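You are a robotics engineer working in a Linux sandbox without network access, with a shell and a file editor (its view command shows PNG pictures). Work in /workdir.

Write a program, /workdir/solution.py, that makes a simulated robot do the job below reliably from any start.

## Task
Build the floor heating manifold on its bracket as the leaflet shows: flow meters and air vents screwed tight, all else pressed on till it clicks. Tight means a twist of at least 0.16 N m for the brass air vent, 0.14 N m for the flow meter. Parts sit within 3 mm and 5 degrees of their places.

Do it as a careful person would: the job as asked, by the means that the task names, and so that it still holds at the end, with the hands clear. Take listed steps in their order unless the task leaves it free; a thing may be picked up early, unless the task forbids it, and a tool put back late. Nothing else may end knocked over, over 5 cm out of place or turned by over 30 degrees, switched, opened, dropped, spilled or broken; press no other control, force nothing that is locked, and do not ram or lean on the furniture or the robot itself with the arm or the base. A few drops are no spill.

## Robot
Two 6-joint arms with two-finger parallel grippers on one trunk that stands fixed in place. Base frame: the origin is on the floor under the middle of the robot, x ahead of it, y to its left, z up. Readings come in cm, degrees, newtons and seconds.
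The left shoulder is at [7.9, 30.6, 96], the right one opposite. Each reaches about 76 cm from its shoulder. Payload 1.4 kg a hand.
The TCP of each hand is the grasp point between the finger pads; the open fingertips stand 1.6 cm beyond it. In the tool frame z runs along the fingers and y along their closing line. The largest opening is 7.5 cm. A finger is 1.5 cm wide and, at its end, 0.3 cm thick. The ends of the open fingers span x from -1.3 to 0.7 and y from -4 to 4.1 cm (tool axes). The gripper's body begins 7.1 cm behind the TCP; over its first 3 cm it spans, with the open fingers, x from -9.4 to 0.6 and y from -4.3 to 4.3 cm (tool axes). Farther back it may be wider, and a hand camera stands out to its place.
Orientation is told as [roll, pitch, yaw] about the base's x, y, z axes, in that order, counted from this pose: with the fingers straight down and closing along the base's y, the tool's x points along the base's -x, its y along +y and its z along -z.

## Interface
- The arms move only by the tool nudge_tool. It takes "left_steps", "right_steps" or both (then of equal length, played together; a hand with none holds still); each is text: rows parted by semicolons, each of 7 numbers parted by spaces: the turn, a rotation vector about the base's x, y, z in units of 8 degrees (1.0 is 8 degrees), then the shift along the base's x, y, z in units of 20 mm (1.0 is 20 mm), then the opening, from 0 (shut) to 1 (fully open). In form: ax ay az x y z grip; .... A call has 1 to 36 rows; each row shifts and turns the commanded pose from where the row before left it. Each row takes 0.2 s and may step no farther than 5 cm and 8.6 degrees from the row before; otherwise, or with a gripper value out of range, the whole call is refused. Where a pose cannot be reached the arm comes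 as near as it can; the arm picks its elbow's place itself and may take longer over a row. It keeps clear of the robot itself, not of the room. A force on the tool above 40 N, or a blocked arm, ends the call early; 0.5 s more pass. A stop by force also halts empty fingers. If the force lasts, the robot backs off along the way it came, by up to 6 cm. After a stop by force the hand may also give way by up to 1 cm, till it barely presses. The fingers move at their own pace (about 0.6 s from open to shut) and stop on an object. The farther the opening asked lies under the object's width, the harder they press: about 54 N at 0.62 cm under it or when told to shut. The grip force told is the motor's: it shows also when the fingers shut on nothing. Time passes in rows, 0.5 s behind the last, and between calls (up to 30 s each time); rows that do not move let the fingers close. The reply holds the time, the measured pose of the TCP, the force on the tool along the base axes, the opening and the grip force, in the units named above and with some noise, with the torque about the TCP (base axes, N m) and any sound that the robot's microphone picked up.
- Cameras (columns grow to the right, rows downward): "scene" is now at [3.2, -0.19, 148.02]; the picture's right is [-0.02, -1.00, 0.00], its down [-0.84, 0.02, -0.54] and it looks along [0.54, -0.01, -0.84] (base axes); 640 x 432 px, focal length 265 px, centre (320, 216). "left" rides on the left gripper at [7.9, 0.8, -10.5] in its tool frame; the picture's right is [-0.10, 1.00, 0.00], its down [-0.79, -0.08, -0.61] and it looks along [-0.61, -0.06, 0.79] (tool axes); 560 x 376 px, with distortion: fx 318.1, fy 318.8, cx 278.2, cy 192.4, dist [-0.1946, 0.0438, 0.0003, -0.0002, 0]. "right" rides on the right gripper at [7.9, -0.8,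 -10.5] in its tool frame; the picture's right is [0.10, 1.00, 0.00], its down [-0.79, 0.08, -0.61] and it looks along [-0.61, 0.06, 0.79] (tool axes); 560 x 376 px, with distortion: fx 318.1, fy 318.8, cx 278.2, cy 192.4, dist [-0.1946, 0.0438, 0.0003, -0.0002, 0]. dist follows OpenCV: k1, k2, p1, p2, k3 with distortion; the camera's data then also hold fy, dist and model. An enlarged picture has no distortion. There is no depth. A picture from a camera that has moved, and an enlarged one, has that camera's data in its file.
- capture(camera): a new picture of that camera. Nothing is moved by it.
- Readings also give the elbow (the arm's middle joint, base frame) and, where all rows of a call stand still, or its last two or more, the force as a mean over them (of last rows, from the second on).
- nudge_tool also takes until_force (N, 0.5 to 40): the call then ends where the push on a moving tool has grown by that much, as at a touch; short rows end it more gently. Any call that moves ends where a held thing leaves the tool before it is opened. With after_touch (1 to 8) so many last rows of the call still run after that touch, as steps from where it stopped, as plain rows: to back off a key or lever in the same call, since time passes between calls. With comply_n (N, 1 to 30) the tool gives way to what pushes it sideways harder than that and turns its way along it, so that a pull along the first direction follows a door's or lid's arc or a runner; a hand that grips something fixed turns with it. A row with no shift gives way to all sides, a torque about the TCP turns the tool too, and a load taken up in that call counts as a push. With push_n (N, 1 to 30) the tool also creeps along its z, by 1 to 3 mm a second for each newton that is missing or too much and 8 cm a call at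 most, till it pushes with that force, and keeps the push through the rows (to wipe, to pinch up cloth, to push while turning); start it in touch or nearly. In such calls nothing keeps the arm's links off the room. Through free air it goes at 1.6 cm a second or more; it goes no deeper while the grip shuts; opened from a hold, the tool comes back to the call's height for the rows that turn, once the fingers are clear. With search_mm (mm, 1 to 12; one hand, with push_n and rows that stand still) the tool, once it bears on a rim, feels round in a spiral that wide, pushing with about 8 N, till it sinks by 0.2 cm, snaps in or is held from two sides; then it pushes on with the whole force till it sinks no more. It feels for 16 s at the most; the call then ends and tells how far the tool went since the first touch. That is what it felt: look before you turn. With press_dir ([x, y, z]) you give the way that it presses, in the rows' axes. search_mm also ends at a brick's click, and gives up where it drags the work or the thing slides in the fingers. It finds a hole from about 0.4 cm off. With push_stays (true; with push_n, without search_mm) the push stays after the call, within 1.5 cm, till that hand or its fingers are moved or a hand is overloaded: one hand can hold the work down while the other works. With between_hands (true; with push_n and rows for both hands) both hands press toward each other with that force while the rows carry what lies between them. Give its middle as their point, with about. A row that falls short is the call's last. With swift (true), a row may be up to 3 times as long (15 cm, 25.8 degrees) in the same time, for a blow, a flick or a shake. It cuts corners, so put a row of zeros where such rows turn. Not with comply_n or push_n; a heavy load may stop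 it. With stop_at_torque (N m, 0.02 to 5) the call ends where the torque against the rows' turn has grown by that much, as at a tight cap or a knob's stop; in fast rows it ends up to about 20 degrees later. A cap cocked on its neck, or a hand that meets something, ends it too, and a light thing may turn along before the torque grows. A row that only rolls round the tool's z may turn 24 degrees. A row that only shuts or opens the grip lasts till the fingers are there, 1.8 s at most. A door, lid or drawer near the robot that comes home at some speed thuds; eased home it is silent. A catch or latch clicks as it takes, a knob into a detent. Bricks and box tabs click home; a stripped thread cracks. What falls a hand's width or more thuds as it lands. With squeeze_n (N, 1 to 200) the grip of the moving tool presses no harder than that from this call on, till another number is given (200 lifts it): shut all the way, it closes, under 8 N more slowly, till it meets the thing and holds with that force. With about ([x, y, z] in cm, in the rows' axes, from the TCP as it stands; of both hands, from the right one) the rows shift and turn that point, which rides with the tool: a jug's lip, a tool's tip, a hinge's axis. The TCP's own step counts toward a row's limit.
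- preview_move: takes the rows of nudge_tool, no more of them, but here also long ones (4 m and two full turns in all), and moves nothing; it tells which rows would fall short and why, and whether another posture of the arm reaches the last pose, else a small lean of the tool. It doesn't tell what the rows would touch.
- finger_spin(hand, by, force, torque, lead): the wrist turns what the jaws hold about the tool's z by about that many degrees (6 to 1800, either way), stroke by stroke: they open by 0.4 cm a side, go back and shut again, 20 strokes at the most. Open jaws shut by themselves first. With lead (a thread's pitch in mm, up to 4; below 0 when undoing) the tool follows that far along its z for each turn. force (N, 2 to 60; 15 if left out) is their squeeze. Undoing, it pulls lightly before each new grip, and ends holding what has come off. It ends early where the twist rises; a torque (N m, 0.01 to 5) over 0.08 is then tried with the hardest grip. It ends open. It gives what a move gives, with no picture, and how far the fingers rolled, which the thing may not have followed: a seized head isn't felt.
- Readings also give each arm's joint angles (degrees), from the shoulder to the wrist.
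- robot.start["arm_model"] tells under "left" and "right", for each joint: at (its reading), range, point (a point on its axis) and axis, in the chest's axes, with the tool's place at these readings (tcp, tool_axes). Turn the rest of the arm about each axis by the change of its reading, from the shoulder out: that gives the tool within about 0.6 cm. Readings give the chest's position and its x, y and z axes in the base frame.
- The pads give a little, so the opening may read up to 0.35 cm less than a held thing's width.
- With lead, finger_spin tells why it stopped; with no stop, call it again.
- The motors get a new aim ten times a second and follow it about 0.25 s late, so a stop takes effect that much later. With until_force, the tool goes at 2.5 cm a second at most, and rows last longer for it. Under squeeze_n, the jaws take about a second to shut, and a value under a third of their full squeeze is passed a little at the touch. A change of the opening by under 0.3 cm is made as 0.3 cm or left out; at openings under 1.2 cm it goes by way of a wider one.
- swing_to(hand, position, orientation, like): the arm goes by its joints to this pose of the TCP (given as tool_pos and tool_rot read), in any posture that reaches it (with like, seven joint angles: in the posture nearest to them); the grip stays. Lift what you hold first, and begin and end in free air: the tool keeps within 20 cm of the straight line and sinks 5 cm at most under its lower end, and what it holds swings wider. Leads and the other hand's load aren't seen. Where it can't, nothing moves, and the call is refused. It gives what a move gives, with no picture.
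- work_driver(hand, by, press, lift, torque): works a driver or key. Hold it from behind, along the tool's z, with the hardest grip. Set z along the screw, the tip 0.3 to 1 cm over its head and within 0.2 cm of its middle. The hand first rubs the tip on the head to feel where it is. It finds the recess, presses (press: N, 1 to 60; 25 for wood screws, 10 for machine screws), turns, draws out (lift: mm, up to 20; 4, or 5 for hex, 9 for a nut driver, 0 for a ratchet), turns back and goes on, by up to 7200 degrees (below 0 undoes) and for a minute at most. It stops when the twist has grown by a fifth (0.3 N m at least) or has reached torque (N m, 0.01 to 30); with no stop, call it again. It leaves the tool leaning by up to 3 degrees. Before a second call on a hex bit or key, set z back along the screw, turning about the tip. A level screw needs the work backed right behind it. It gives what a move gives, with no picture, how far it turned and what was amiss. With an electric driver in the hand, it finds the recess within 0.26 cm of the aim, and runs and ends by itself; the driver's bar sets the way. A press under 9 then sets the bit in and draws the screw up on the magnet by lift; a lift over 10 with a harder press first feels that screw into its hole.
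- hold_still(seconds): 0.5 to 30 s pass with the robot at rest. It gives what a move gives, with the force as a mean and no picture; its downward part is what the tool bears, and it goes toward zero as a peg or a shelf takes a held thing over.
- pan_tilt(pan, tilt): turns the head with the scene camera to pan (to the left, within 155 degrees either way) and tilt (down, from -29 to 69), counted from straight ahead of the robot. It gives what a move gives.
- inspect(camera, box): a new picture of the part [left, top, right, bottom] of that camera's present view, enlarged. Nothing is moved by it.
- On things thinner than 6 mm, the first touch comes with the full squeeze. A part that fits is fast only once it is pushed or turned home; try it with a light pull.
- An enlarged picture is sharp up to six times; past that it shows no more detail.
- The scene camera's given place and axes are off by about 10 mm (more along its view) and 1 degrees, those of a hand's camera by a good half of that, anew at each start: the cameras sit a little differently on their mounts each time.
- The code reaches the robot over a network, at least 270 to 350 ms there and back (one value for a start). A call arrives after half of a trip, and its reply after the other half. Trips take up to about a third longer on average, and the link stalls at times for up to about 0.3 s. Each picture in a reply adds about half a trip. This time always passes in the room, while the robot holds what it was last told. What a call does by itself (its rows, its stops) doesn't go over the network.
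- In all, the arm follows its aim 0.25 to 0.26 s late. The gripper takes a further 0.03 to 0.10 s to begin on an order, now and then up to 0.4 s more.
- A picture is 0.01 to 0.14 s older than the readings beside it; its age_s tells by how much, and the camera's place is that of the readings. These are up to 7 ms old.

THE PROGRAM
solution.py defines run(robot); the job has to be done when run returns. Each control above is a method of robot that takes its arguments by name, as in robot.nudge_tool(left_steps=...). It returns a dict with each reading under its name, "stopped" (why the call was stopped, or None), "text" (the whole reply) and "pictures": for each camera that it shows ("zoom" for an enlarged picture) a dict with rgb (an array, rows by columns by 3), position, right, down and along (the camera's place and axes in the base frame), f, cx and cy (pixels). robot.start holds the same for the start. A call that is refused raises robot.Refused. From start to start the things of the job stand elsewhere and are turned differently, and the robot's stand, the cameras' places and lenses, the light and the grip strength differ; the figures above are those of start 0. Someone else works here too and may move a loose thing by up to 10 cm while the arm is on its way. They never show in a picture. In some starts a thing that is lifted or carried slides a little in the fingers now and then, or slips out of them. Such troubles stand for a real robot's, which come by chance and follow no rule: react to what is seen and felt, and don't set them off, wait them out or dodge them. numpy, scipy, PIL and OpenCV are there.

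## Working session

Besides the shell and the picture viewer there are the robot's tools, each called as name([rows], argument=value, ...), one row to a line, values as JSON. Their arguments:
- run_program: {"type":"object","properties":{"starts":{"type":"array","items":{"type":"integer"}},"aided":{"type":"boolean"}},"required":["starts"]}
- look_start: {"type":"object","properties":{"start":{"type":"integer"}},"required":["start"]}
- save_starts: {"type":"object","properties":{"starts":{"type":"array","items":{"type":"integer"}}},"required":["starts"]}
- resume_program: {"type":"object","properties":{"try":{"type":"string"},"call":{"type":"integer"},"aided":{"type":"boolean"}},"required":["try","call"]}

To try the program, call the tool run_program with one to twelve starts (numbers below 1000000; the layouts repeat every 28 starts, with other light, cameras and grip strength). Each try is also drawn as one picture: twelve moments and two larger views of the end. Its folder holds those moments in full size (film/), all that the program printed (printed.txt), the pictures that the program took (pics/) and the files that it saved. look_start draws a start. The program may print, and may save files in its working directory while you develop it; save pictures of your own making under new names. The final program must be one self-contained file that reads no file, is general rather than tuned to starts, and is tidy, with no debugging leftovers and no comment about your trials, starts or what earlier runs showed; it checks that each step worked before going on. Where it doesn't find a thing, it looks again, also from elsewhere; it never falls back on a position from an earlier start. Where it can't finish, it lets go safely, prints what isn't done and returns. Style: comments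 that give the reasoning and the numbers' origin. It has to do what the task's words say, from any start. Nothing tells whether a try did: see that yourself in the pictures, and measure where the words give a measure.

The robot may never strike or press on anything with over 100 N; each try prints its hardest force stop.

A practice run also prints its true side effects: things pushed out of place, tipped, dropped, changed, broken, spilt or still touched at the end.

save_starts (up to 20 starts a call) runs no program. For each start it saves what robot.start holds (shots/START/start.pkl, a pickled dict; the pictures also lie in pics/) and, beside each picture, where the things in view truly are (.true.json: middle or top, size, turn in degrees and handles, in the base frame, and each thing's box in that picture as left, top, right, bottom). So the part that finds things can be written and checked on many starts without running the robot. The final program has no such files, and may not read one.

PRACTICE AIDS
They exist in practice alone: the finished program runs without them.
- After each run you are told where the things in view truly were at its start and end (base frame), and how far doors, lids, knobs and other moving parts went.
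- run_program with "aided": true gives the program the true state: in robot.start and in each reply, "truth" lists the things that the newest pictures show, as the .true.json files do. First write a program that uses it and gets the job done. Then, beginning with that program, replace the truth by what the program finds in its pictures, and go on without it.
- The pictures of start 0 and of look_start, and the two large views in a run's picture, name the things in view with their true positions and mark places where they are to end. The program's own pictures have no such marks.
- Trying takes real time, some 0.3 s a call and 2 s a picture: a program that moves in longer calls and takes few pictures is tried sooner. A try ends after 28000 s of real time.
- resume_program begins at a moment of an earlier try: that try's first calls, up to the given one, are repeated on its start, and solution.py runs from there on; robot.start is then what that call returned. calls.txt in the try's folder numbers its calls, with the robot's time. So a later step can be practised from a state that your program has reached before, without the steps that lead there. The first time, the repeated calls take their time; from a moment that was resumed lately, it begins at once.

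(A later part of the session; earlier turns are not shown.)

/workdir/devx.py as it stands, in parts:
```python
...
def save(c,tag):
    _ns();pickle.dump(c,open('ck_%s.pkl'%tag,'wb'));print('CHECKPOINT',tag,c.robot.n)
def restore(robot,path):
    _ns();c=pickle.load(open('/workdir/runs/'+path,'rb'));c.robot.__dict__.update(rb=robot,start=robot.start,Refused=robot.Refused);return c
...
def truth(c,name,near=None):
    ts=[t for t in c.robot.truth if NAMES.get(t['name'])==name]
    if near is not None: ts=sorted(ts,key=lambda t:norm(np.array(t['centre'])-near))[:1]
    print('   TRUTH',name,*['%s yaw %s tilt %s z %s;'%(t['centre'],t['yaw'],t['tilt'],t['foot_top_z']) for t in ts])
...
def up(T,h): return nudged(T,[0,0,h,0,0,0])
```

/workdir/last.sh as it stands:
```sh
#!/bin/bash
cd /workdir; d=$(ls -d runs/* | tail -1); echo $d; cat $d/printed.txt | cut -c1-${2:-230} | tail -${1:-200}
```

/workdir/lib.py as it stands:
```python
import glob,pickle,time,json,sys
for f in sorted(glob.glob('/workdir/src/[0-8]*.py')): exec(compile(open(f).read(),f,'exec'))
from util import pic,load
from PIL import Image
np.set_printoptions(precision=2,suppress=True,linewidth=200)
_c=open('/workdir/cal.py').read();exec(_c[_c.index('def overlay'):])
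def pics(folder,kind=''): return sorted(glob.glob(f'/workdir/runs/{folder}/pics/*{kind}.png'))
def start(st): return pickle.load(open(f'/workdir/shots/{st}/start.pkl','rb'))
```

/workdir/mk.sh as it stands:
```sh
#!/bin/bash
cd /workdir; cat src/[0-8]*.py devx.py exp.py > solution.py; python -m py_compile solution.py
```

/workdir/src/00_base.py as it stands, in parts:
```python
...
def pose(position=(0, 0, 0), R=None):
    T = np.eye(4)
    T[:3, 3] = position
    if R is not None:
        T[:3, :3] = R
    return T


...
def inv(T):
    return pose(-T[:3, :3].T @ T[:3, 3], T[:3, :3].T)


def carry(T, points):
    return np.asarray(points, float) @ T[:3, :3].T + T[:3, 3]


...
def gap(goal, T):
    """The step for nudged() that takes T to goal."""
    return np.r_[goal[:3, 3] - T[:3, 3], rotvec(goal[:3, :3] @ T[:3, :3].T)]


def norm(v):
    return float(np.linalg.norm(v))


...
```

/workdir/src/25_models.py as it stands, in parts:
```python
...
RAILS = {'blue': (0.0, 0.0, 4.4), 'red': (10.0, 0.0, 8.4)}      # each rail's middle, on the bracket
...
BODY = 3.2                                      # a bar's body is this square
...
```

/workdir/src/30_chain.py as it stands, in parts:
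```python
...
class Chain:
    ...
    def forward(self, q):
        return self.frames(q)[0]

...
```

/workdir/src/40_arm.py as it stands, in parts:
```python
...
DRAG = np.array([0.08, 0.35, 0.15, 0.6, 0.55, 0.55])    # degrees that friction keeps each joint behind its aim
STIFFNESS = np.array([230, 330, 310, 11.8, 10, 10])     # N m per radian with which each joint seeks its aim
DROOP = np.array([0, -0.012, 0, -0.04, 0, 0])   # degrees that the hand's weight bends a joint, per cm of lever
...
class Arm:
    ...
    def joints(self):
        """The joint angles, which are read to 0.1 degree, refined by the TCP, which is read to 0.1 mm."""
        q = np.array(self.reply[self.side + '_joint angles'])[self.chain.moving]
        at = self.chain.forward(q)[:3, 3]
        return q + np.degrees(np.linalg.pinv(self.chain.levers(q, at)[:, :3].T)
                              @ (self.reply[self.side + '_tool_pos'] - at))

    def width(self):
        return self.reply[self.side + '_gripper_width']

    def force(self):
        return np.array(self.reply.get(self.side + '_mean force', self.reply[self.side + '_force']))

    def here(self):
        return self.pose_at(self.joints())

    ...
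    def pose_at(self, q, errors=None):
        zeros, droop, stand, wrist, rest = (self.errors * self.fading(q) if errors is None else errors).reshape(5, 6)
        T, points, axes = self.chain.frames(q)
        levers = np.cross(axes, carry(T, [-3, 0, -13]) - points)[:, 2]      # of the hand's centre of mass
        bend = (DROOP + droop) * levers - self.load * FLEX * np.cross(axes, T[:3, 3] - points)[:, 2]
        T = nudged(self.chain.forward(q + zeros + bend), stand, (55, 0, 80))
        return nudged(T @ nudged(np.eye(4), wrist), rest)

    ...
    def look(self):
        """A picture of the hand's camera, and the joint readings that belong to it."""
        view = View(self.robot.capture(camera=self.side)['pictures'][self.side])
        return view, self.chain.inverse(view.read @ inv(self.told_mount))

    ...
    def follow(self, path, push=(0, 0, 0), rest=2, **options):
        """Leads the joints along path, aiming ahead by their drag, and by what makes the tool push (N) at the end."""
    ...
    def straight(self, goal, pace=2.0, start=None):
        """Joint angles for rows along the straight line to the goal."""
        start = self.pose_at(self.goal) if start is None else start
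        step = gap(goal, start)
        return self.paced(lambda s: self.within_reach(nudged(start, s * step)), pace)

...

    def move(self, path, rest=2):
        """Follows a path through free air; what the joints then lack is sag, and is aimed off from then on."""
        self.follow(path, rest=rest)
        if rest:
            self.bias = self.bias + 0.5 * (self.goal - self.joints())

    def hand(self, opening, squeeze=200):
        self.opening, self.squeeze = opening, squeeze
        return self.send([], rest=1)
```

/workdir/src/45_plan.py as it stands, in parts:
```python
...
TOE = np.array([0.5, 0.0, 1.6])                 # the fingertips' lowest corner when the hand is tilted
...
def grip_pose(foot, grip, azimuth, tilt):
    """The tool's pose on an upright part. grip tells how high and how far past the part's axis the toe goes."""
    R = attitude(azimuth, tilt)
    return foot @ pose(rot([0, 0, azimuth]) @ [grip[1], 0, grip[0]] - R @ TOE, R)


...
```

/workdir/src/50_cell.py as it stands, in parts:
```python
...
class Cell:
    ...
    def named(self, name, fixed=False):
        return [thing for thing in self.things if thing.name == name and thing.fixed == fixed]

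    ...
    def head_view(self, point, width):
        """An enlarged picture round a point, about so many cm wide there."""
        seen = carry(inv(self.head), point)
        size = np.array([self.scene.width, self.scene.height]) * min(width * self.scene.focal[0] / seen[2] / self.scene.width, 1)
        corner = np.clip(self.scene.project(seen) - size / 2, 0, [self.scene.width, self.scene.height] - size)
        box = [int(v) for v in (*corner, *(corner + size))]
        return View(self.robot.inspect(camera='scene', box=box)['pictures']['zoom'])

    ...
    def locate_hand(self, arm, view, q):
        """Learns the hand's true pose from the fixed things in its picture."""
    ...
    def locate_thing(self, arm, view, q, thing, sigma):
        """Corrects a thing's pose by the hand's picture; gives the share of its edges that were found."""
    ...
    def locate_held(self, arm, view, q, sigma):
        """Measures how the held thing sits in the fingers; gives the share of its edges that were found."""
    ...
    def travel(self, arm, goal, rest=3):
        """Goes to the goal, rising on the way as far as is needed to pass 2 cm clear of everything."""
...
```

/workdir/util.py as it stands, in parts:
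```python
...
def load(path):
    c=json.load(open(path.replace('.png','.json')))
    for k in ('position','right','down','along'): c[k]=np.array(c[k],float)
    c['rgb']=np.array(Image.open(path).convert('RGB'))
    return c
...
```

resume_program(try="014_start0", call=15, aided=true)

```text
start 0: the program ran to its end; ended at 90 s after 41 calls; force stops 0; side effects: heat bar blue is still touched; picture: runs/016_start0/film.png
truly, at the start (base frame, cm): red flow bar middle [49.3, 28.2, 78.3], turned 23.0 degrees; blue return bar middle [52.4, 20.8, 78.3], turned 23.0 degrees; flow meter middle [68.7, -28.8, 78.6], turned -97.0 degrees; flow meter middle [68.0, -34.7, 78.6], turned -97.0 degrees; flow meter middle [67.2, -40.7, 78.6], turned -97.0 degrees; red locking collar middle [45.2, 4.8, 74.9], turned -81.0 degrees; red locking collar middle [41.5, -7.4, 74.9], turned -108.0 degrees; red locking collar middle [44.7, -14.5, 74.9], turned -66.0 degrees; brass air vent middle [62.7, -28.1, 78.3], turned -97.0 degrees; brass air vent middle [61.3, -40.0, 78.3], turned -97.0 degrees; white valve head middle [44.8, -20.9, 76.7], turned -63.0 degrees; white valve head middle [46.9, -34.9, 76.7], turned -100.0 degrees; white valve head middle [43.7, -44.6, 76.7], turned -88.0 degrees; red thermometer middle [56.2, -27.3, 75.8], turned -97.0 degrees; blue thermometer middle [54.8, -39.2, 75.8], turned -97.0 degrees; bar rest middle [51.5, 24.8, 75.3], turned -67.0 degrees
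truly, at the end (base frame, cm): red flow bar middle [49.3, 28.2, 78.3], turned 23.0 degrees; blue return bar middle [52.6, -6.7, 82.1], turned -90.0 degrees; flow meter middle [68.7, -28.8, 78.6], turned -97.0 degrees; flow meter middle [68.0, -34.7, 78.6], turned -97.0 degrees; flow meter middle [67.2, -40.7, 78.6], turned -97.0 degrees; red locking collar middle [45.2, 4.8, 74.9], turned -81.0 degrees; red locking collar middle [41.5, -7.4, 74.9], turned -108.0 degrees; red locking collar middle [44.7, -14.5, 74.9], turned -66.0 degrees; brass air vent middle [62.7, -28.1, 78.3], turned -97.0 degrees; brass air vent middle [61.3, -40.0, 78.3], turned -97.0 degrees; white valve head middle [44.8, -20.9, 76.7], turned -63.0 degrees; white valve head middle [46.9, -34.9, 76.7], turned -100.0 degrees; white valve head middle [43.7, -44.6, 76.7], turned -88.0 degrees; red thermometer middle [56.2, -27.3, 75.8], turned -97.0 degrees; blue thermometer middle [54.8, -39.2, 75.8], turned -97.0 degrees; drilled parts block middle [61.7, -34.0, 75.1], turned -97.0 degrees
2, 83.2] yaw -90.0 tilt 12 z [76.8, 89.7];
[-0.28 -0.19  3.11 -0.57  0.67  0.23]
CHECKPOINT over 35
[36 72] down 2.0 err [ 0.22 -0.47 -0.05 -1.09 -0.18 -0.09] p [53.44 -6.54 85.33] F [-2.89  0.8  -3.25] [0.03, 0.05, 0.08] 3.07 54.5
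   TRUTH blue bar [52.6, -6.6, 82.3] yaw -90.0 tilt 3 z [78.0, 86.5];
[ 0.24 -0.56  1.95 -1.09 -0.18 -0.09]
[38 74] down 1.4 err [ 0.33 -0.62  0.24 -1.33 -0.49 -0.28] p [53.55 -6.7  85.02] F [-0.33 -0.31 -0.64] [0.08, 0.05, -0.02] 3.07 53.8
   TRUTH blue bar [52.6, -6.7, 82.1] yaw -90.0 tilt 1 z [78.5, 85.6];
[ 0.37 -0.74  1.64 -1.33 -0.49 -0.28]
[40 76] down 0.8 err [ 0.33 -0.61  0.71 -1.43 -0.6  -0.27] p [53.55 -6.68 84.89] F [-3.19  2.37  7.34] [0.04, 0.12, 0.09] 3.07 53.8
   TRUTH blue bar [52.6, -6.7, 82.1] yaw -90.0 tilt 1 z [78.5, 85.6];
[ 0.39 -0.74  1.51 -1.43 -0.6  -0.27]
[42 78] down 0.3 err [ 0.3  -0.6   1.09 -1.52 -0.59 -0.31] p [53.52 -6.67 84.77] F [-4.78  3.96 13.12] [0.12, 0.05, 0.07] 3.07 54.2
   TRUTH blue bar [52.6, -6.7, 82.1] yaw -90.0 tilt 1 z [78.5, 85.6];
[ 0.35 -0.73  1.39 -1.52 -0.59 -0.31]
[44 80] down 0.0 err [ 0.26 -0.62  1.3  -1.74 -0.52 -0.32] p [53.48 -6.69 84.69] F [-5.82  5.11 16.09] [0.14, 0.1, 0.07] 3.07 54.1
   TRUTH blue bar [52.6, -6.7, 82.1] yaw -90.0 tilt 1 z [78.5, 85.6];
[ 0.3  -0.77  1.3  -1.74 -0.52 -0.32]
[46 82] push 7 err [ 0.18 -0.6   1.1  -1.62 -0.49 -0.32] p [53.4  -6.67 84.49] F [-7.24  5.8  20.74] [0.03, 0.15, -0.03] 3.07 53.6
   TRUTH blue bar [52.6, -6.7, 82.1] yaw -90.0 tilt 1 z [78.5, 85.6];
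[ 0.22 -0.74  1.1  -1.62 -0.49 -0.32]
[48 84] push 12 err [ 0.14 -0.52  0.94 -1.43 -0.33 -0.36] p [53.36 -6.59 84.33] F [-8.04  6.68 25.34] [-0.05, 0.08, 0.0] 3.07 54.5
   TRUTH blue bar [52.6, -6.7, 82.1] yaw -90.0 tilt 1 z [78.5, 85.6];
[ 0.17 -0.64  0.94 -1.43 -0.33 -0.36]
[50 86] push 17 err [-0.05 -0.33  0.29 -0.73  0.51 -0.27] p [53.17 -6.4  83.67] F [-6.85  5.21 26.15] [-0.03, -0.04, 0.03] 3.07 54.3
   TRUTH blue bar [52.6, -6.7, 82.1] yaw -90.0 tilt 1 z [78.5, 85.6];
[-0.09 -0.39  0.29 -0.73  0.51 -0.27]
[52 87] push 22 err [-0.28 -0.24 -0.08 -0.34  1.03 -0.33] p [52.94 -6.31 83.3 ] F [-5.87  4.59 28.44] [-0.09, -0.07, -0.1] 3.07 54.0
   TRUTH blue bar [52.6, -6.7, 82.1] yaw -90.0 tilt 1 z [78.5, 85.6];
[-0.37 -0.27 -0.08 -0.34  1.03 -0.33]
[54 89] push 27 err [-0.37 -0.18 -0.25 -0.15  1.09 -0.39] p [52.85 -6.25 83.13] F [-4.46  3.71 33.84] [-0.13, 0.01, -0.08] 3.1 54.0
   TRUTH blue bar [52.6, -6.7, 82.1] yaw -90.0 tilt 1 z [78.5, 85.6];
[-0.47 -0.19 -0.25 -0.15  1.09 -0.39]
```

```bash
cd /workdir && ./last.sh 120
```

```text
runs/016_start0
[16 38] above err [-0.09  0.09 -0.06 -0.2   0.21  0.08] p [53.51 21.28 86.68] F [ 0.71 -0.06 -0.72] [-0.01, 0.01, 0.0] 4.99 0.0
[17 38]   thing blue bar 0.76 332 [0.07 0.66 0.   0.76 0.15 0.06]
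   TRUTH blue bar [52.4, 20.8, 78.3] yaw 23.0 tilt 0 z [74.8, 81.9];
[18 41] near err [ 0.03  0.01 -0.26 -0.07 -0.14 -0.23] p [53.72 21.79 82.99] F [-1.15  0.07  0.5 ] [-0.01, 0.06, -0.05] 4.99 0.1
[19 41]   thing blue bar 0.74 366 [-0.04 -0.11 -0.07  0.24  0.15 -0.26]
[20 43] at err [ 0.09  0.02  0.02 -0.01  0.25 -0.13] p [53.75 21.66 81.69] F [-1.13  0.29  0.94] [-0.02, 0.05, -0.01] 4.99 0.0
[21 44] at err [-0.09  0.04 -0.22  0.04  0.34 -0.19] p [53.57 21.68 81.45] F [ 1.37 -0.66 -0.03] [0.03, 0.03, 0.02] 4.99 0.1
[22 46] shut err [ 0.    0.01 -0.21  0.01 -0.   -0.19] p [53.66 21.65 81.46] F [ 1.06 -0.97  1.25] [-0.04, 0.05, 0.01] 3.07 54.2
[23 46]   held 0.69 387 [ 0.14 -0.   -0.12  0.26  0.11 -0.03]
bias [ 0.11 -0.16 -0.28  0.27  0.27  0.35]
[24 50] lift err [ 0.1   0.22  0.55  0.97 -0.62 -0.03] p [53.76 21.87 87.22] F [ 1.12 -0.36 -7.03] [0.03, -0.05, 0.01] 3.07 53.9
[25 51] lift err [ 0.16  0.21  0.74  1.01 -0.52 -0.01] p [53.82 21.86 87.41] F [-1.78  1.01 -6.37] [-0.02, -0.03, 0.01] 3.07 54.6
bias [ 0.05  0.23  0.16 -0.2  -0.85  0.57]
[26 51]   held 0.75 353 [ 0.   -0.    0.01  0.04 -4.35 -0.31]
   TRUTH blue bar [52.6, 21.4, 84.2] yaw 23.0 tilt 6 z [79.3, 89.1];
[ 0.27  0.34  5.93  4.33 -3.19  0.17]
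[28 63] over err [-0.15 -0.54  0.23 -1.6   0.16 -0.17] p [53.07 -6.61 88.61] F [ 0.61  0.03 -5.16] [0.0, 0.04, -0.01] 3.07 54.3
[29 65] over err [-0.1  -0.44 -0.02 -1.32  0.29 -0.01] p [53.12 -6.51 88.36] F [-2.48  1.79 -5.59] [0.01, 0.03, -0.02] 3.07 54.2
[30 65]   held 0.35 348 [ 0.11  0.03 -0.02 -1.36 -1.09 -0.19]
[30 65]   hand 0.78 430 [ 0.24  0.09  0.01  0.15 -0.04  0.08] [0.02 0.02 0.01]
   TRUTH blue bar [52.8, -6.5, 85.1] yaw -90.0 tilt 14 z [78.2, 92.0];
[ 0.1  -0.46  4.99 -1.21  0.21  0.08]
[31 67] over err [-0.27 -0.22  0.39 -0.65  0.67  0.14] p [52.95 -6.29 86.57] F [ 1.01 -1.09 -5.02] [0.01, 0.09, 0.06] 3.07 54.2
[32 67]   held 0.35 352 [ 0.08  0.02  0.08 -1.65 -0.88  0.16]
[32 67]   hand 0.8 573 [ 0.04  0.09 -0.05  0.14  0.05  0.12] [0.01 0.01 0.01]
   TRUTH blue bar [52.4, -6.2, 83.2] yaw -90.0 tilt 12 z [76.8, 89.7];
[-0.3  -0.2   3.16 -0.57  0.7   0.22]
[33 69] over err [-0.21 -0.14  0.31 -0.58  0.68  0.24] p [53.01 -6.21 86.49] F [-0.82  0.18 -4.81] [0.04, 0.03, 0.03] 3.07 53.9
[34 69]   held 0.35 354 [ 0.06  0.01  0.11 -1.53 -0.93  0.11]
[34 69]   hand 0.79 577 [-0.01 -0.01  0.01  0.03 -0.02 -0.02] [0.01 0.01 0.01]
   TRUTH blue bar [52.4, -6.2, 83.2] yaw -90.0 tilt 12 z [76.8, 89.7];
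[-0.28 -0.19  3.11 -0.57  0.67  0.23]
CHECKPOINT over 35
[36 72] down 2.0 err [ 0.22 -0.47 -0.05 -1.09 -0.18 -0.09] p [53.44 -6.54 85.33] F [-2.89  0.8  -3.25] [0.03, 0.05, 0.08] 3.07 54.5
   TRUTH blue bar [52.6, -6.6, 82.3] yaw -90.0 tilt 3 z [78.0, 86.5];
[ 0.24 -0.56  1.95 -1.09 -0.18 -0.09]
[38 74] down 1.4 err [ 0.33 -0.62  0.24 -1.33 -0.49 -0.28] p [53.55 -6.7  85.02] F [-0.33 -0.31 -0.64] [0.08, 0.05, -0.02] 3.07 53.8
   TRUTH blue bar [52.6, -6.7, 82.1] yaw -90.0 tilt 1 z [78.5, 85.6];
[ 0.37 -0.74  1.64 -1.33 -0.49 -0.28]
[40 76] down 0.8 err [ 0.33 -0.61  0.71 -1.43 -0.6  -0.27] p [53.55 -6.68 84.89] F [-3.19  2.37  7.34] [0.04, 0.12, 0.09] 3.07 53.8
   TRUTH blue bar [52.6, -6.7, 82.1] yaw -90.0 tilt 1 z [78.5, 85.6];
[ 0.39 -0.74  1.51 -1.43 -0.6  -0.27]
[42 78] down 0.3 err [ 0.3  -0.6   1.09 -1.52 -0.59 -0.31] p [53.52 -6.67 84.77] F [-4.78  3.96 13.12] [0.12, 0.05, 0.07] 3.07 54.2
   TRUTH blue bar [52.6, -6.7, 82.1] yaw -90.0 tilt 1 z [78.5, 85.6];
[ 0.35 -0.73  1.39 -1.52 -0.59 -0.31]
[44 80] down 0.0 err [ 0.26 -0.62  1.3  -1.74 -0.52 -0.32] p [53.48 -6.69 84.69] F [-5.82  5.11 16.09] [0.14, 0.1, 0.07] 3.07 54.1
   TRUTH blue bar [52.6, -6.7, 82.1] yaw -90.0 tilt 1 z [78.5, 85.6];
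[ 0.3  -0.77  1.3  -1.74 -0.52 -0.32]
[46 82] push 7 err [ 0.18 -0.6   1.1  -1.62 -0.49 -0.32] p [53.4  -6.67 84.49] F [-7.24  5.8  20.74] [0.03, 0.15, -0.03] 3.07 53.6
   TRUTH blue bar [52.6, -6.7, 82.1] yaw -90.0 tilt 1 z [78.5, 85.6];
[ 0.22 -0.74  1.1  -1.62 -0.49 -0.32]
[48 84] push 12 err [ 0.14 -0.52  0.94 -1.43 -0.33 -0.36] p [53.36 -6.59 84.33] F [-8.04  6.68 25.34] [-0.05, 0.08, 0.0] 3.07 54.5
   TRUTH blue bar [52.6, -6.7, 82.1] yaw -90.0 tilt 1 z [78.5, 85.6];
[ 0.17 -0.64  0.94 -1.43 -0.33 -0.36]
[50 86] push 17 err [-0.05 -0.33  0.29 -0.73  0.51 -0.27] p [53.17 -6.4  83.67] F [-6.85  5.21 26.15] [-0.03, -0.04, 0.03] 3.07 54.3
   TRUTH blue bar [52.6, -6.7, 82.1] yaw -90.0 tilt 1 z [78.5, 85.6];
[-0.09 -0.39  0.29 -0.73  0.51 -0.27]
[52 87] push 22 err [-0.28 -0.24 -0.08 -0.34  1.03 -0.33] p [52.94 -6.31 83.3 ] F [-5.87  4.59 28.44] [-0.09, -0.07, -0.1] 3.07 54.0
   TRUTH blue bar [52.6, -6.7, 82.1] yaw -90.0 tilt 1 z [78.5, 85.6];
[-0.37 -0.27 -0.08 -0.34  1.03 -0.33]
[54 89] push 27 err [-0.37 -0.18 -0.25 -0.15  1.09 -0.39] p [52.85 -6.25 83.13] F [-4.46  3.71 33.84] [-0.13, 0.01, -0.08] 3.1 54.0
   TRUTH blue bar [52.6, -6.7, 82.1] yaw -90.0 tilt 1 z [78.5, 85.6];
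[-0.47 -0.19 -0.25 -0.15  1.09 -0.39]
```

```bash
cd /workdir && python - <<'EOF'
s=open('src/40_arm.py').read()
old=s[s.index('    def move(self, path, rest=2):'):s.index('    def hand(self')]
new='''    def move(self, path, rest=2):
        """Follows a path through free air; what the joints then lack is sag, and is aimed off from then on."""
        self.follow(path, rest=rest)
        if rest:
            q = self.joints()
            self.bias, self.goal = self.bias + TRUST * (self.goal - q), q

    def trim(self, point, target, within=0.04):
        """Brings a point of the tool over a target with the wrist alone, since the larger joints move in jerks."""
        for _ in range(4):
            q = self.joints()
            miss = (target - carry(self.pose_at(q), point))[:2]
            if norm(miss) < within:
                break
            levers = self.chain.levers(q, carry(self.chain.forward(q), point))[3:5, :2]
            q[3:5] += np.degrees(np.linalg.solve(levers.T, miss))
            self.move([q])

'''
s=s.replace(old,new)
s=s.replace("""STIFFNESS = np""","""TRUST = np.array([0.6, 0.4, 0.6, 0.9, 0.9, 0.9])        # how much of a joint's miss recurs; the rest is jerk
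STIFFNESS = np""")
open('src/40_arm.py','w').write(s)
EOF
cat >> devx.py <<'EOF'
def err(a,goal,tag=''):
    T=a.here();print('[%d %.0f]'%(a.robot.n,a.reply['time']),tag,'off',gap(T,goal),'F',a.force(),a.reply[a.side+'_torque'],a.width(),'bias',a.bias)
EOF
cat > exp.py <<'EOF'
def pick(c,L,bar,grip,az,tilt,opening,load=0):
    L.opening=opening
    c.travel(L,up(grip_pose(bar.pose,grip,az,tilt),5))
    c.locate_thing(L,*L.look(),bar,[.7,.7,.3,1,1,2.5]);truth(c,bar.name)
    L.move(L.straight(up(grip_pose(bar.pose,grip,az,tilt),1.5)))
    c.locate_thing(L,*L.look(),bar,[.2,.2,.2,.5,.5,.5])
    T=grip_pose(bar.pose,grip,az,tilt);L.move(L.straight(T,.7));err(L,T,'at');L.trim(TOE,carry(T,TOE));err(L,T,'trim')
    L.hand(0);err(L,T,'shut');L.held,L.hold=bar,inv(L.here())@bar.pose
    c.locate_held(L,*L.look(),[.2,.1,.2,2,2,2])
    L.load=load
    L.move(L.straight(up(T,5),1));err(L,up(T,5),'lift')
def run(robot):
    c=restore(robot,'014_start0/ck_cal.pkl');L,R=c.arms['left'],c.arms['right'];L.load=R.load=0
    bar=c.named('blue bar')[0];seat=c.bracket.pose@pose(RAILS['blue']);grip=(BODY+.55,.2)
    tilt,az=40,-55
    for k in range(3):
        try: pick(c,L,bar,grip,az,tilt,5,5.5);break
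        except Trouble as e: print(e);L.held=None;L.load=0;L.hand(5)
    c.locate_held(L,*L.look(),[.2,.1,.2,1,6,1]);truth(c,'blue bar');print(gap(L.here()@L.hold,bar.pose))
    c.travel(L,up(seat@inv(L.hold),5));err(L,up(seat@inv(L.hold),5))
    for h in (5,2.8,2.1):
        G=up(seat@inv(L.hold),h);L.move(L.straight(G,1));err(L,G,'over');L.trim(carry(L.hold,[0,0,-1.8]),seat[:3,3]);err(L,G,'trim')
        v,q=L.look();c.locate_held(L,v,q,[.1,.1,.1,1,4,1]);c.locate_hand(L,v,q);truth(c,'blue bar');print(gap(L.here()@L.hold,seat))
    L.trim(carry(L.hold,[0,0,-1.8]),seat[:3,3]);save(c,'over')
    for h in (1.4,.8,.3):
        G=up(seat@inv(L.hold),h);L.follow(L.straight(G,.5));err(L,G,'down %.1f'%h)
        v,q=L.look();truth(c,'blue bar')
    G=seat@inv(L.hold)
    for f in (6,12,18,24,30):
        L.follow(L.straight(G,.5),push=(0,0,-f));err(L,G,'push %d'%f)
        v,q=L.look();truth(c,'blue bar')
    c.head_view(seat[:3,3],40)
EOF
./mk.sh
```

```text
(no output)
```

resume_program(try="014_start0", call=15, aided=true)

```text
start 0: the program ran to its end; ended at 102 s after 47 calls; force stops 0; side effects: heat bar blue is still touched; picture: runs/017_start0/film.png
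truly, at the start (base frame, cm): red flow bar middle [49.3, 28.2, 78.3], turned 23.0 degrees; blue return bar middle [52.4, 20.8, 78.3], turned 23.0 degrees; flow meter middle [68.7, -28.8, 78.6], turned -97.0 degrees; flow meter middle [68.0, -34.7, 78.6], turned -97.0 degrees; flow meter middle [67.2, -40.7, 78.6], turned -97.0 degrees; red locking collar middle [45.2, 4.8, 74.9], turned -81.0 degrees; red locking collar middle [41.5, -7.4, 74.9], turned -108.0 degrees; red locking collar middle [44.7, -14.5, 74.9], turned -66.0 degrees; brass air vent middle [62.7, -28.1, 78.3], turned -97.0 degrees; brass air vent middle [61.3, -40.0, 78.3], turned -97.0 degrees; white valve head middle [44.8, -20.9, 76.7], turned -63.0 degrees; white valve head middle [46.9, -34.9, 76.7], turned -100.0 degrees; white valve head middle [43.7, -44.6, 76.7], turned -88.0 degrees; red thermometer middle [56.2, -27.3, 75.8], turned -97.0 degrees; blue thermometer middle [54.8, -39.2, 75.8], turned -97.0 degrees; bar rest middle [51.5, 24.8, 75.3], turned -67.0 degrees
truly, at the end (base frame, cm): red flow bar middle [49.3, 28.2, 78.3], turned 23.0 degrees; blue return bar middle [52.5, -5.7, 80.3], turned -90.0 degrees; flow meter middle [68.7, -28.8, 78.6], turned -97.0 degrees; flow meter middle [68.0, -34.7, 78.6], turned -97.0 degrees; flow meter middle [67.2, -40.7, 78.6], turned -97.0 degrees; red locking collar middle [45.2, 4.8, 74.9], turned -81.0 degrees; red locking collar middle [41.5, -7.4, 74.9], turned -108.0 degrees; red locking collar middle [44.7, -14.5, 74.9], turned -66.0 degrees; brass air vent middle [62.7, -28.1, 78.3], turned -97.0 degrees; brass air vent middle [61.3, -40.0, 78.3], turned -97.0 degrees; white valve head middle [44.8, -20.9, 76.7], turned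 -63.0 degrees; white valve head middle [46.9, -34.9, 76.7], turned -100.0 degrees; white valve head middle [43.7, -44.6, 76.7], turned -88.0 degrees; red thermometer middle [56.2, -27.3, 75.8], turned -97.0 degrees; blue thermometer middle [54.8, -39.2, 75.8], turned -97.0 degrees; drilled parts block middle [61.7, -34.0, 75.1], turned -97.0 degrees
 [-0.   -0.05  0.15 -0.02 -0.11 -0.22] [0.01 0.01 0.01]
   TRUTH blue bar [52.4, -5.8, 83.2] yaw -89.0 tilt 1 z [79.6, 86.9];
[-0.04 -0.05  2.94 -0.05  0.59  0.58]
[36 74] over off [-0.07 -0.03  0.08  0.15 -0.04 -0.32] F [ 0.24 -0.23 -5.39] [0.02, 0.04, 0.0] 2.61 bias [-0.09  0.05 -0.05  0.11  0.17 -0.22]
[40 79] trim off [-0.   -0.02  0.15  0.27 -0.32 -0.49] F [-0.18  0.05 -6.11] [-0.07, -0.02, 0.02] 2.61 bias [-0.09  0.06  0.    0.07  0.08  0.04]
[41 79]   held 0.72 377 [-0.01  0.    0.    0.   -0.06  0.11]
[41 79]   hand 0.75 596 [ 0.11  0.06  0.01  0.03 -0.    0.17] [0.01 0.01 0.01]
   TRUTH blue bar [52.6, -5.7, 82.5] yaw -90.0 tilt 0 z [79.0, 86.1];
[ 0.11  0.04  2.26  0.28 -0.41 -0.5 ]
CHECKPOINT over 45
[46 87] down 1.4 off [ 0.06 -0.02  0.09 -0.13  0.13  0.05] F [ 0.05 -0.2  -4.84] [-0.02, 0.03, 0.0] 2.61 bias [-0.16  0.06 -0.06  0.12 -0.14  0.04]
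   TRUTH blue bar [52.5, -5.8, 81.8] yaw -90.0 tilt 0 z [78.2, 85.5];
[48 89] down 0.8 off [ 0.05  0.06  0.09 -0.08  0.2   0.12] F [-0.39  0.17 -4.98] [0.0, 0.04, -0.02] 2.61 bias [-0.16  0.06 -0.06  0.12 -0.14  0.04]
   TRUTH blue bar [52.5, -5.8, 81.2] yaw -90.0 tilt 0 z [77.6, 84.8];
[50 92] down 0.3 off [ 0.07  0.03  0.09 -0.12  0.14  0.1 ] F [-0.36  0.25 -4.73] [-0.04, 0.03, -0.03] 2.61 bias [-0.16  0.06 -0.06  0.12 -0.14  0.04]
   TRUTH blue bar [52.5, -5.8, 80.7] yaw -90.0 tilt 0 z [77.1, 84.4];
[52 93] push 6 off [ 0.03  0.13 -0.17  0.09  0.24  0.1 ] F [-0.54 -0.03  4.95] [0.14, 0.13, -0.06] 2.61 bias [-0.16  0.06 -0.06  0.12 -0.14  0.04]
   TRUTH blue bar [52.5, -5.8, 80.4] yaw -90.0 tilt 0 z [76.8, 83.9];
[54 95] push 12 off [-0.06  0.15 -0.34  0.32  0.29  0.14] F [-2.05  1.06  8.05] [-0.07, -0.11, -0.08] 2.61 bias [-0.16  0.06 -0.06  0.12 -0.14  0.04]
   TRUTH blue bar [52.5, -5.8, 80.4] yaw -90.0 tilt 0 z [76.8, 83.9];
[56 97] push 18 off [-0.24  0.28 -0.61  0.56  0.46  0.18] F [-0.49  0.25 15.98] [0.04, 0.1, -0.15] 2.61 bias [-0.16  0.06 -0.06  0.12 -0.14  0.04]
   TRUTH blue bar [52.5, -5.8, 80.4] yaw -90.0 tilt 0 z [76.8, 83.9];
[58 99] push 24 off [-0.38  0.46 -0.99  1.1   1.23  0.25] F [-2.04  1.41 20.64] [-0.04, -0.16, -0.12] 2.61 bias [-0.16  0.06 -0.06  0.12 -0.14  0.04]
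   TRUTH blue bar [52.5, -5.8, 80.4] yaw -90.0 tilt 0 z [76.8, 83.9];
   [60] SAID ['heard: snap']
[60 101] push 30 off [-0.55  0.56 -1.31  1.63  1.72  0.19] F [ 1.12 -0.75 23.98] [-0.05, 0.14, -0.18] 2.61 bias [-0.16  0.06 -0.06  0.12 -0.14  0.04]
   TRUTH blue bar [52.5, -5.7, 80.3] yaw -90.0 tilt 0 z [76.7, 83.8];
```

```bash
cd /workdir && ./last.sh 120 | head -n 42
```

```text
runs/017_start0
[17 38]   thing blue bar 0.76 337 [0.04 0.62 0.04 0.72 0.19 0.09]
   TRUTH blue bar [52.4, 20.8, 78.3] yaw 23.0 tilt 0 z [74.8, 81.9];
[19 41]   thing blue bar 0.74 364 [-0.03  0.02 -0.13  0.3   0.13 -0.25]
[20 43] at off [ 0.01 -0.03  0.09 -0.01 -0.18  0.03] F [-0.43 -0.15  1.11] [-0.04, 0.04, 0.0] 4.99 bias [-0.01  0.16 -0.63  0.73  0.22  0.06]
[20 43] trim off [ 0.01 -0.03  0.09 -0.01 -0.18  0.03] F [-0.43 -0.15  1.11] [-0.04, 0.04, 0.0] 4.99 bias [-0.01  0.16 -0.63  0.73  0.22  0.06]
[21 45] shut off [ 0.08 -0.11 -0.04  0.08 -0.05 -0.21] F [-1.53  0.18  1.28] [-0.09, -0.03, 0.03] 2.61 bias [-0.01  0.16 -0.63  0.73  0.22  0.06]
[22 45]   held 0.72 376 [ 0.16 -0.13 -0.1   0.22 -0.16  0.18]
[23 48] lift off [-0.08  0.24  0.15  0.56  0.11 -0.05] F [ 0.33  0.05 -7.13] [-0.01, -0.05, 0.04] 2.61 bias [ 0.04  0.25 -0.72  0.57 -0.2   0.32]
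[24 48]   held 0.7 376 [-0.   -0.01  0.01  0.2  -0.   -0.09]
   TRUTH blue bar [52.2, 21.1, 83.4] yaw 23.0 tilt 1 z [79.8, 87.0];
[-0.13  0.16  5.16  0.47 -0.14 -0.19]
[26 60]  off [-0.15 -0.28  0.04 -0.42  0.57 -0.01] F [ 3.45 -2.32 -6.06] [-0.02, 0.03, 0.03] 2.61 bias [-0.05  0.11 -0.28  0.11  0.2  -0.16]
[27 62] over off [ 0.14 -0.05  0.09  0.   -0.33 -0.16] F [ 0.01 -0.17 -6.94] [-0.06, 0.02, 0.03] 2.61 bias [-0.04  0.04 -0.03  0.09  0.16  0.07]
[31 67] trim off [ 0.03 -0.01 -0.12  0.04 -0.05 -0.15] F [ 0.85 -0.21 -6.43] [-0.05, 0.05, -0.04] 2.61 bias [-0.04  0.06 -0.3   0.61  0.2  -0.01]
[32 67]   held 0.71 376 [ 0.03 -0.   -0.05 -0.49 -0.01  0.22]
[32 67]   hand 0.77 418 [ 0.09  0.01 -0.17  0.35  0.23 -0.08] [0.02 0.02 0.01]
   TRUTH blue bar [52.5, -5.7, 85.0] yaw -90.0 tilt 0 z [81.3, 88.7];
[ 0.07  0.1   4.73  0.61 -0.36 -0.04]
[33 70] over off [-0.01 -0.03  0.14 -0.11  0.15  0.36] F [-0.17 -0.06 -4.77] [0.0, 0.04, 0.02] 2.61 bias [-0.06  0.08 -0.18  0.41  0.1  -0.4 ]
[34 71] trim off [ 0.02  0.    0.05 -0.04  0.22  0.52] F [-3.38  2.42 -5.92] [-0.04, 0.02, -0.02] 2.61 bias [-0.05  0.03 -0.13  0.39  0.13 -0.49]
[35 71]   held 0.72 377 [ 0.01 -0.01  0.01  0.17  0.24 -0.37]
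[35 71]   hand 0.77 578 [-0.   -0.05  0.15 -0.02 -0.11 -0.22] [0.01 0.01 0.01]
   TRUTH blue bar [52.4, -5.8, 83.2] yaw -89.0 tilt 1 z [79.6, 86.9];
[-0.04 -0.05  2.94 -0.05  0.59  0.58]
[36 74] over off [-0.07 -0.03  0.08  0.15 -0.04 -0.32] F [ 0.24 -0.23 -5.39] [0.02, 0.04, 0.0] 2.61 bias [-0.09  0.05 -0.05  0.11  0.17 -0.22]
[40 79] trim off [-0.   -0.02  0.15  0.27 -0.32 -0.49] F [-0.18  0.05 -6.11] [-0.07, -0.02, 0.02] 2.61 bias [-0.09  0.06  0.    0.07  0.08  0.04]
[41 79]   held 0.72 377 [-0.01  0.    0.    0.   -0.06  0.11]
[41 79]   hand 0.75 596 [ 0.11  0.06  0.01  0.03 -0.    0.17] [0.01 0.01 0.01]
   TRUTH blue bar [52.6, -5.7, 82.5] yaw -90.0 tilt 0 z [79.0, 86.1];
[ 0.11  0.04  2.26  0.28 -0.41 -0.5 ]
CHECKPOINT over 45
[46 87] down 1.4 off [ 0.06 -0.02  0.09 -0.13  0.13  0.05] F [ 0.05 -0.2  -4.84] [-0.02, 0.03, 0.0] 2.61 bias [-0.16  0.06 -0.06  0.12 -0.14  0.04]
   TRUTH blue bar [52.5, -5.8, 81.8] yaw -90.0 tilt 0 z [78.2, 85.5];
[48 89] down 0.8 off [ 0.05  0.06  0.09 -0.08  0.2   0.12] F [-0.39  0.17 -4.98] [0.0, 0.04, -0.02] 2.61 bias [-0.16  0.06 -0.06  0.12 -0.14  0.04]
   TRUTH blue bar [52.5, -5.8, 81.2] yaw -90.0 tilt 0 z [77.6, 84.8];
[50 92] down 0.3 off [ 0.07  0.03  0.09 -0.12  0.14  0.1 ] F [-0.36  0.25 -4.73] [-0.04, 0.03, -0.03] 2.61 bias [-0.16  0.06 -0.06  0.12 -0.14  0.04]
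   TRUTH blue bar [52.5, -5.8, 80.7] yaw -90.0 tilt 0 z [77.1, 84.4];
[52 93] push 6 off [ 0.03  0.13 -0.17  0.09  0.24  0.1 ] F [-0.54 -0.03  4.95] [0.14, 0.13, -0.06] 2.61 bias [-0.16  0.06 -0.06  0.12 -0.14  0.04]
   TRUTH blue bar [52.5, -5.8, 80.4] yaw -90.0 tilt 0 z [76.8, 83.9];
[54 95] push 12 off [-0.06  0.15 -0.34  0.32  0.29  0.14] F [-2.05  1.06  8.05] [-0.07, -0.11, -0.08] 2.61 bias [-0.16  0.06 -0.06  0.12 -0.14  0.04]
   TRUTH blue bar [52.5, -5.8, 80.4] yaw -90.0 tilt 0 z [76.8, 83.9];
```

```bash
cd /workdir && cat t8.py; cat util.py | head -30; python - <<'EOF'
import json,glob
f=sorted(glob.glob('/workdir/shots/0/pics/*scene*.true.json'))[0]
d=json.load(open(f));print(f);print([ (t['name'],t.get('centre'),t.get('size'),t.get('yaw')) for t in (d if isinstance(d,list) else d['things'])])
import pickle
s=pickle.load(open('/workdir/shots/0/start.pkl','rb'));print(s['arm_model']['right'])
EOF
```

```text
from lib import *
class FA:
    def __init__(s,side): S=start(0);s.chain=Chain(S['arm_model'][side],np.array(S['chest position']));s.shift=np.zeros(6)
L=FA('left');R=FA('right')
for st in range(18):
    S=start(st);v=View(S['pictures']['scene']);tr=json.load(open(f'shots/{st}/pics/000_scene.true.json'))['things']
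    r=scan(v,v.read,colour_maps(v,v.rgb.reshape(-1,3).mean(0)),SHAPES['bracket'],[flat([0,0,74],y) for y in range(-12,13,4)],1) if 0 else []
    bars={t['name'].split()[0]:flat(t['centre'][:2]+[76.6],t['yaw']+90)@pose([0,-.75,0]) for t in tr if t['name'].endswith(' bar')}
    if len(bars)<2: continue
    for B in (flat([54,-8,74],0),):
      for c in ('blue','red'):
        things=[Thing('bracket',B)]+[Thing(k+' bar',bars[k]) for k in bars if k==c or c=='blue']
        seat=B@pose(RAILS[c]);grip=(BODY+(.45 if c=='blue' else .1),.1);res=[]
        for tilt in range(25,66,5):
            for az in range(-90,11,5):
                Tp=grip_pose(bars[c],grip,az,tilt);Ts=grip_pose(seat,grip,az,tilt)
                e=min(ease(L,nudged(T,[0,0,h,0,0,0])) for T,h in ((Tp,0),(Tp,8),(Ts,0),(Ts,5)))
                if e<0: continue
                f,b=hand_points(4.5)
                rm=min(room(carry(Tp,b),things),room(carry(Ts,b),things[:1]+[Thing('blue bar',B@pose(RAILS['blue']))]))
                res.append((round(min(e,rm*10),1),round(e),round(rm,1),tilt,az))
        res.sort(reverse=True);print(st,c,bars[c][:2,3],round(yaw_of(bars[c])),len(res),[tuple(map(float,x)) for x in res[:2]])
import json,cv2,numpy as np,glob,pickle
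from PIL import Image
def load(path):
    c=json.load(open(path.replace('.png','.json')))
    for k in ('position','right','down','along'): c[k]=np.array(c[k],float)
    c['rgb']=np.array(Image.open(path).convert('RGB'))
    return c
def pic(run,n):
    return load(glob.glob(f'/workdir/runs/{run:03d}_*/pics/{n:03d}_*.png')[0])
def ray(c,u,v):
    if 'dist' in c:
        x,y=cv2.undistortPoints(np.array([[[u,v]]],float),np.array([[c['f'],0,c['cx']],[0,c['fy'],c['cy']],[0,0,1]]),np.array(c['dist'],float))[0,0]
    else: x,y=(u-c['cx'])/c['f'],(v-c['cy'])/c['f']
    return c['along']+x*c['right']+y*c['down']
def onz(c,u,v,z):
    d=ray(c,u,v);return c['position']+d*(z-c['position'][2])/d[2]
/workdir/shots/0/pics/000_scene.true.json
[('red flow bar', [49.3, 28.2, 78.3], [30.9, 3.5, 7.1], 23.0), ('blue return bar', [52.4, 20.8, 78.3], [30.9, 3.5, 7.1], 23.0), ('flow meter', [68.7, -28.8, 78.6], [2.6, 2.6, 6.4], -97.0), ('flow meter', [68.0, -34.7, 78.6], [2.6, 2.6, 6.4], -97.0), ('flow meter', [67.2, -40.7, 78.6], [2.6, 2.6, 6.4], -97.0), ('red locking collar', [45.2, 4.8, 74.9], [3.2, 3.2, 1.8], -81.0), ('red locking collar', [41.5, -7.4, 74.9], [3.2, 3.2, 1.8], -108.0), ('red locking collar', [44.7, -14.5, 74.9], [3.2, 3.2, 1.8], -66.0), ('brass air vent', [62.7, -28.1, 78.3], [3.3, 3.3, 5.8], -97.0), ('brass air vent', [61.3, -40.0, 78.3], [3.3, 3.3, 5.8], -97.0), ('white valve head', [44.8, -20.9, 76.7], [4.0, 4.0, 5.4], -63.0), ('white valve head', [46.9, -34.9, 76.7], [4.0, 4.0, 5.4], -100.0), ('white valve head', [43.7, -44.6, 76.7], [4.0, 4.0, 5.4], -88.0), ('red thermometer', [56.2, -27.3, 75.8], [4.0, 4.0, 3.3], -97.0), ('blue thermometer', [54.8, -39.2, 75.8], [4.0, 4.0, 3.3], -97.0), ('bar rest', [51.5, 24.8, 75.3], [15.0, 22.0, 2.6], -67.0)]
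{'at': [6.51, 0.81, 0.0, 98.4, 80.47, 89.63, 6.09], 'range': [[-148.0, 173.0], [-88.0, 118.0], [0.0, 0.0], [2.0, 175.0], [-88.0, 88.0], [2.0, 178.0], [-118.0, 118.0]], 'point': [[6.0, -30.0, -4.09], [7.99, -29.77, 0.0], [7.99, -29.77, 0.0], [8.36, -29.73, 26.4], [33.34, -26.88, 28.4], [37.31, -26.43, 21.02], [33.4, -26.85, 17.47]], 'axis': [[0.0, 0.0, 1.0], [-0.1133, 0.9936, 0.0], [0.0, 0.0, 0.0], [-0.1133, 0.9936, 0.0], [-0.1133, 0.9936, 0.0], [-0.9935, -0.1133, -0.0056], [0.0048, 0.007, -1.0]], 'slides': [False, False, False, False, False, False, False], 'tcp': [29.06, -26.79, 4.35], 'tool_axes': [[-1.0, -0.0073, -0.0049], [-0.0073, 1.0, 0.0069], [0.0048, 0.007, -1.0]]}
```

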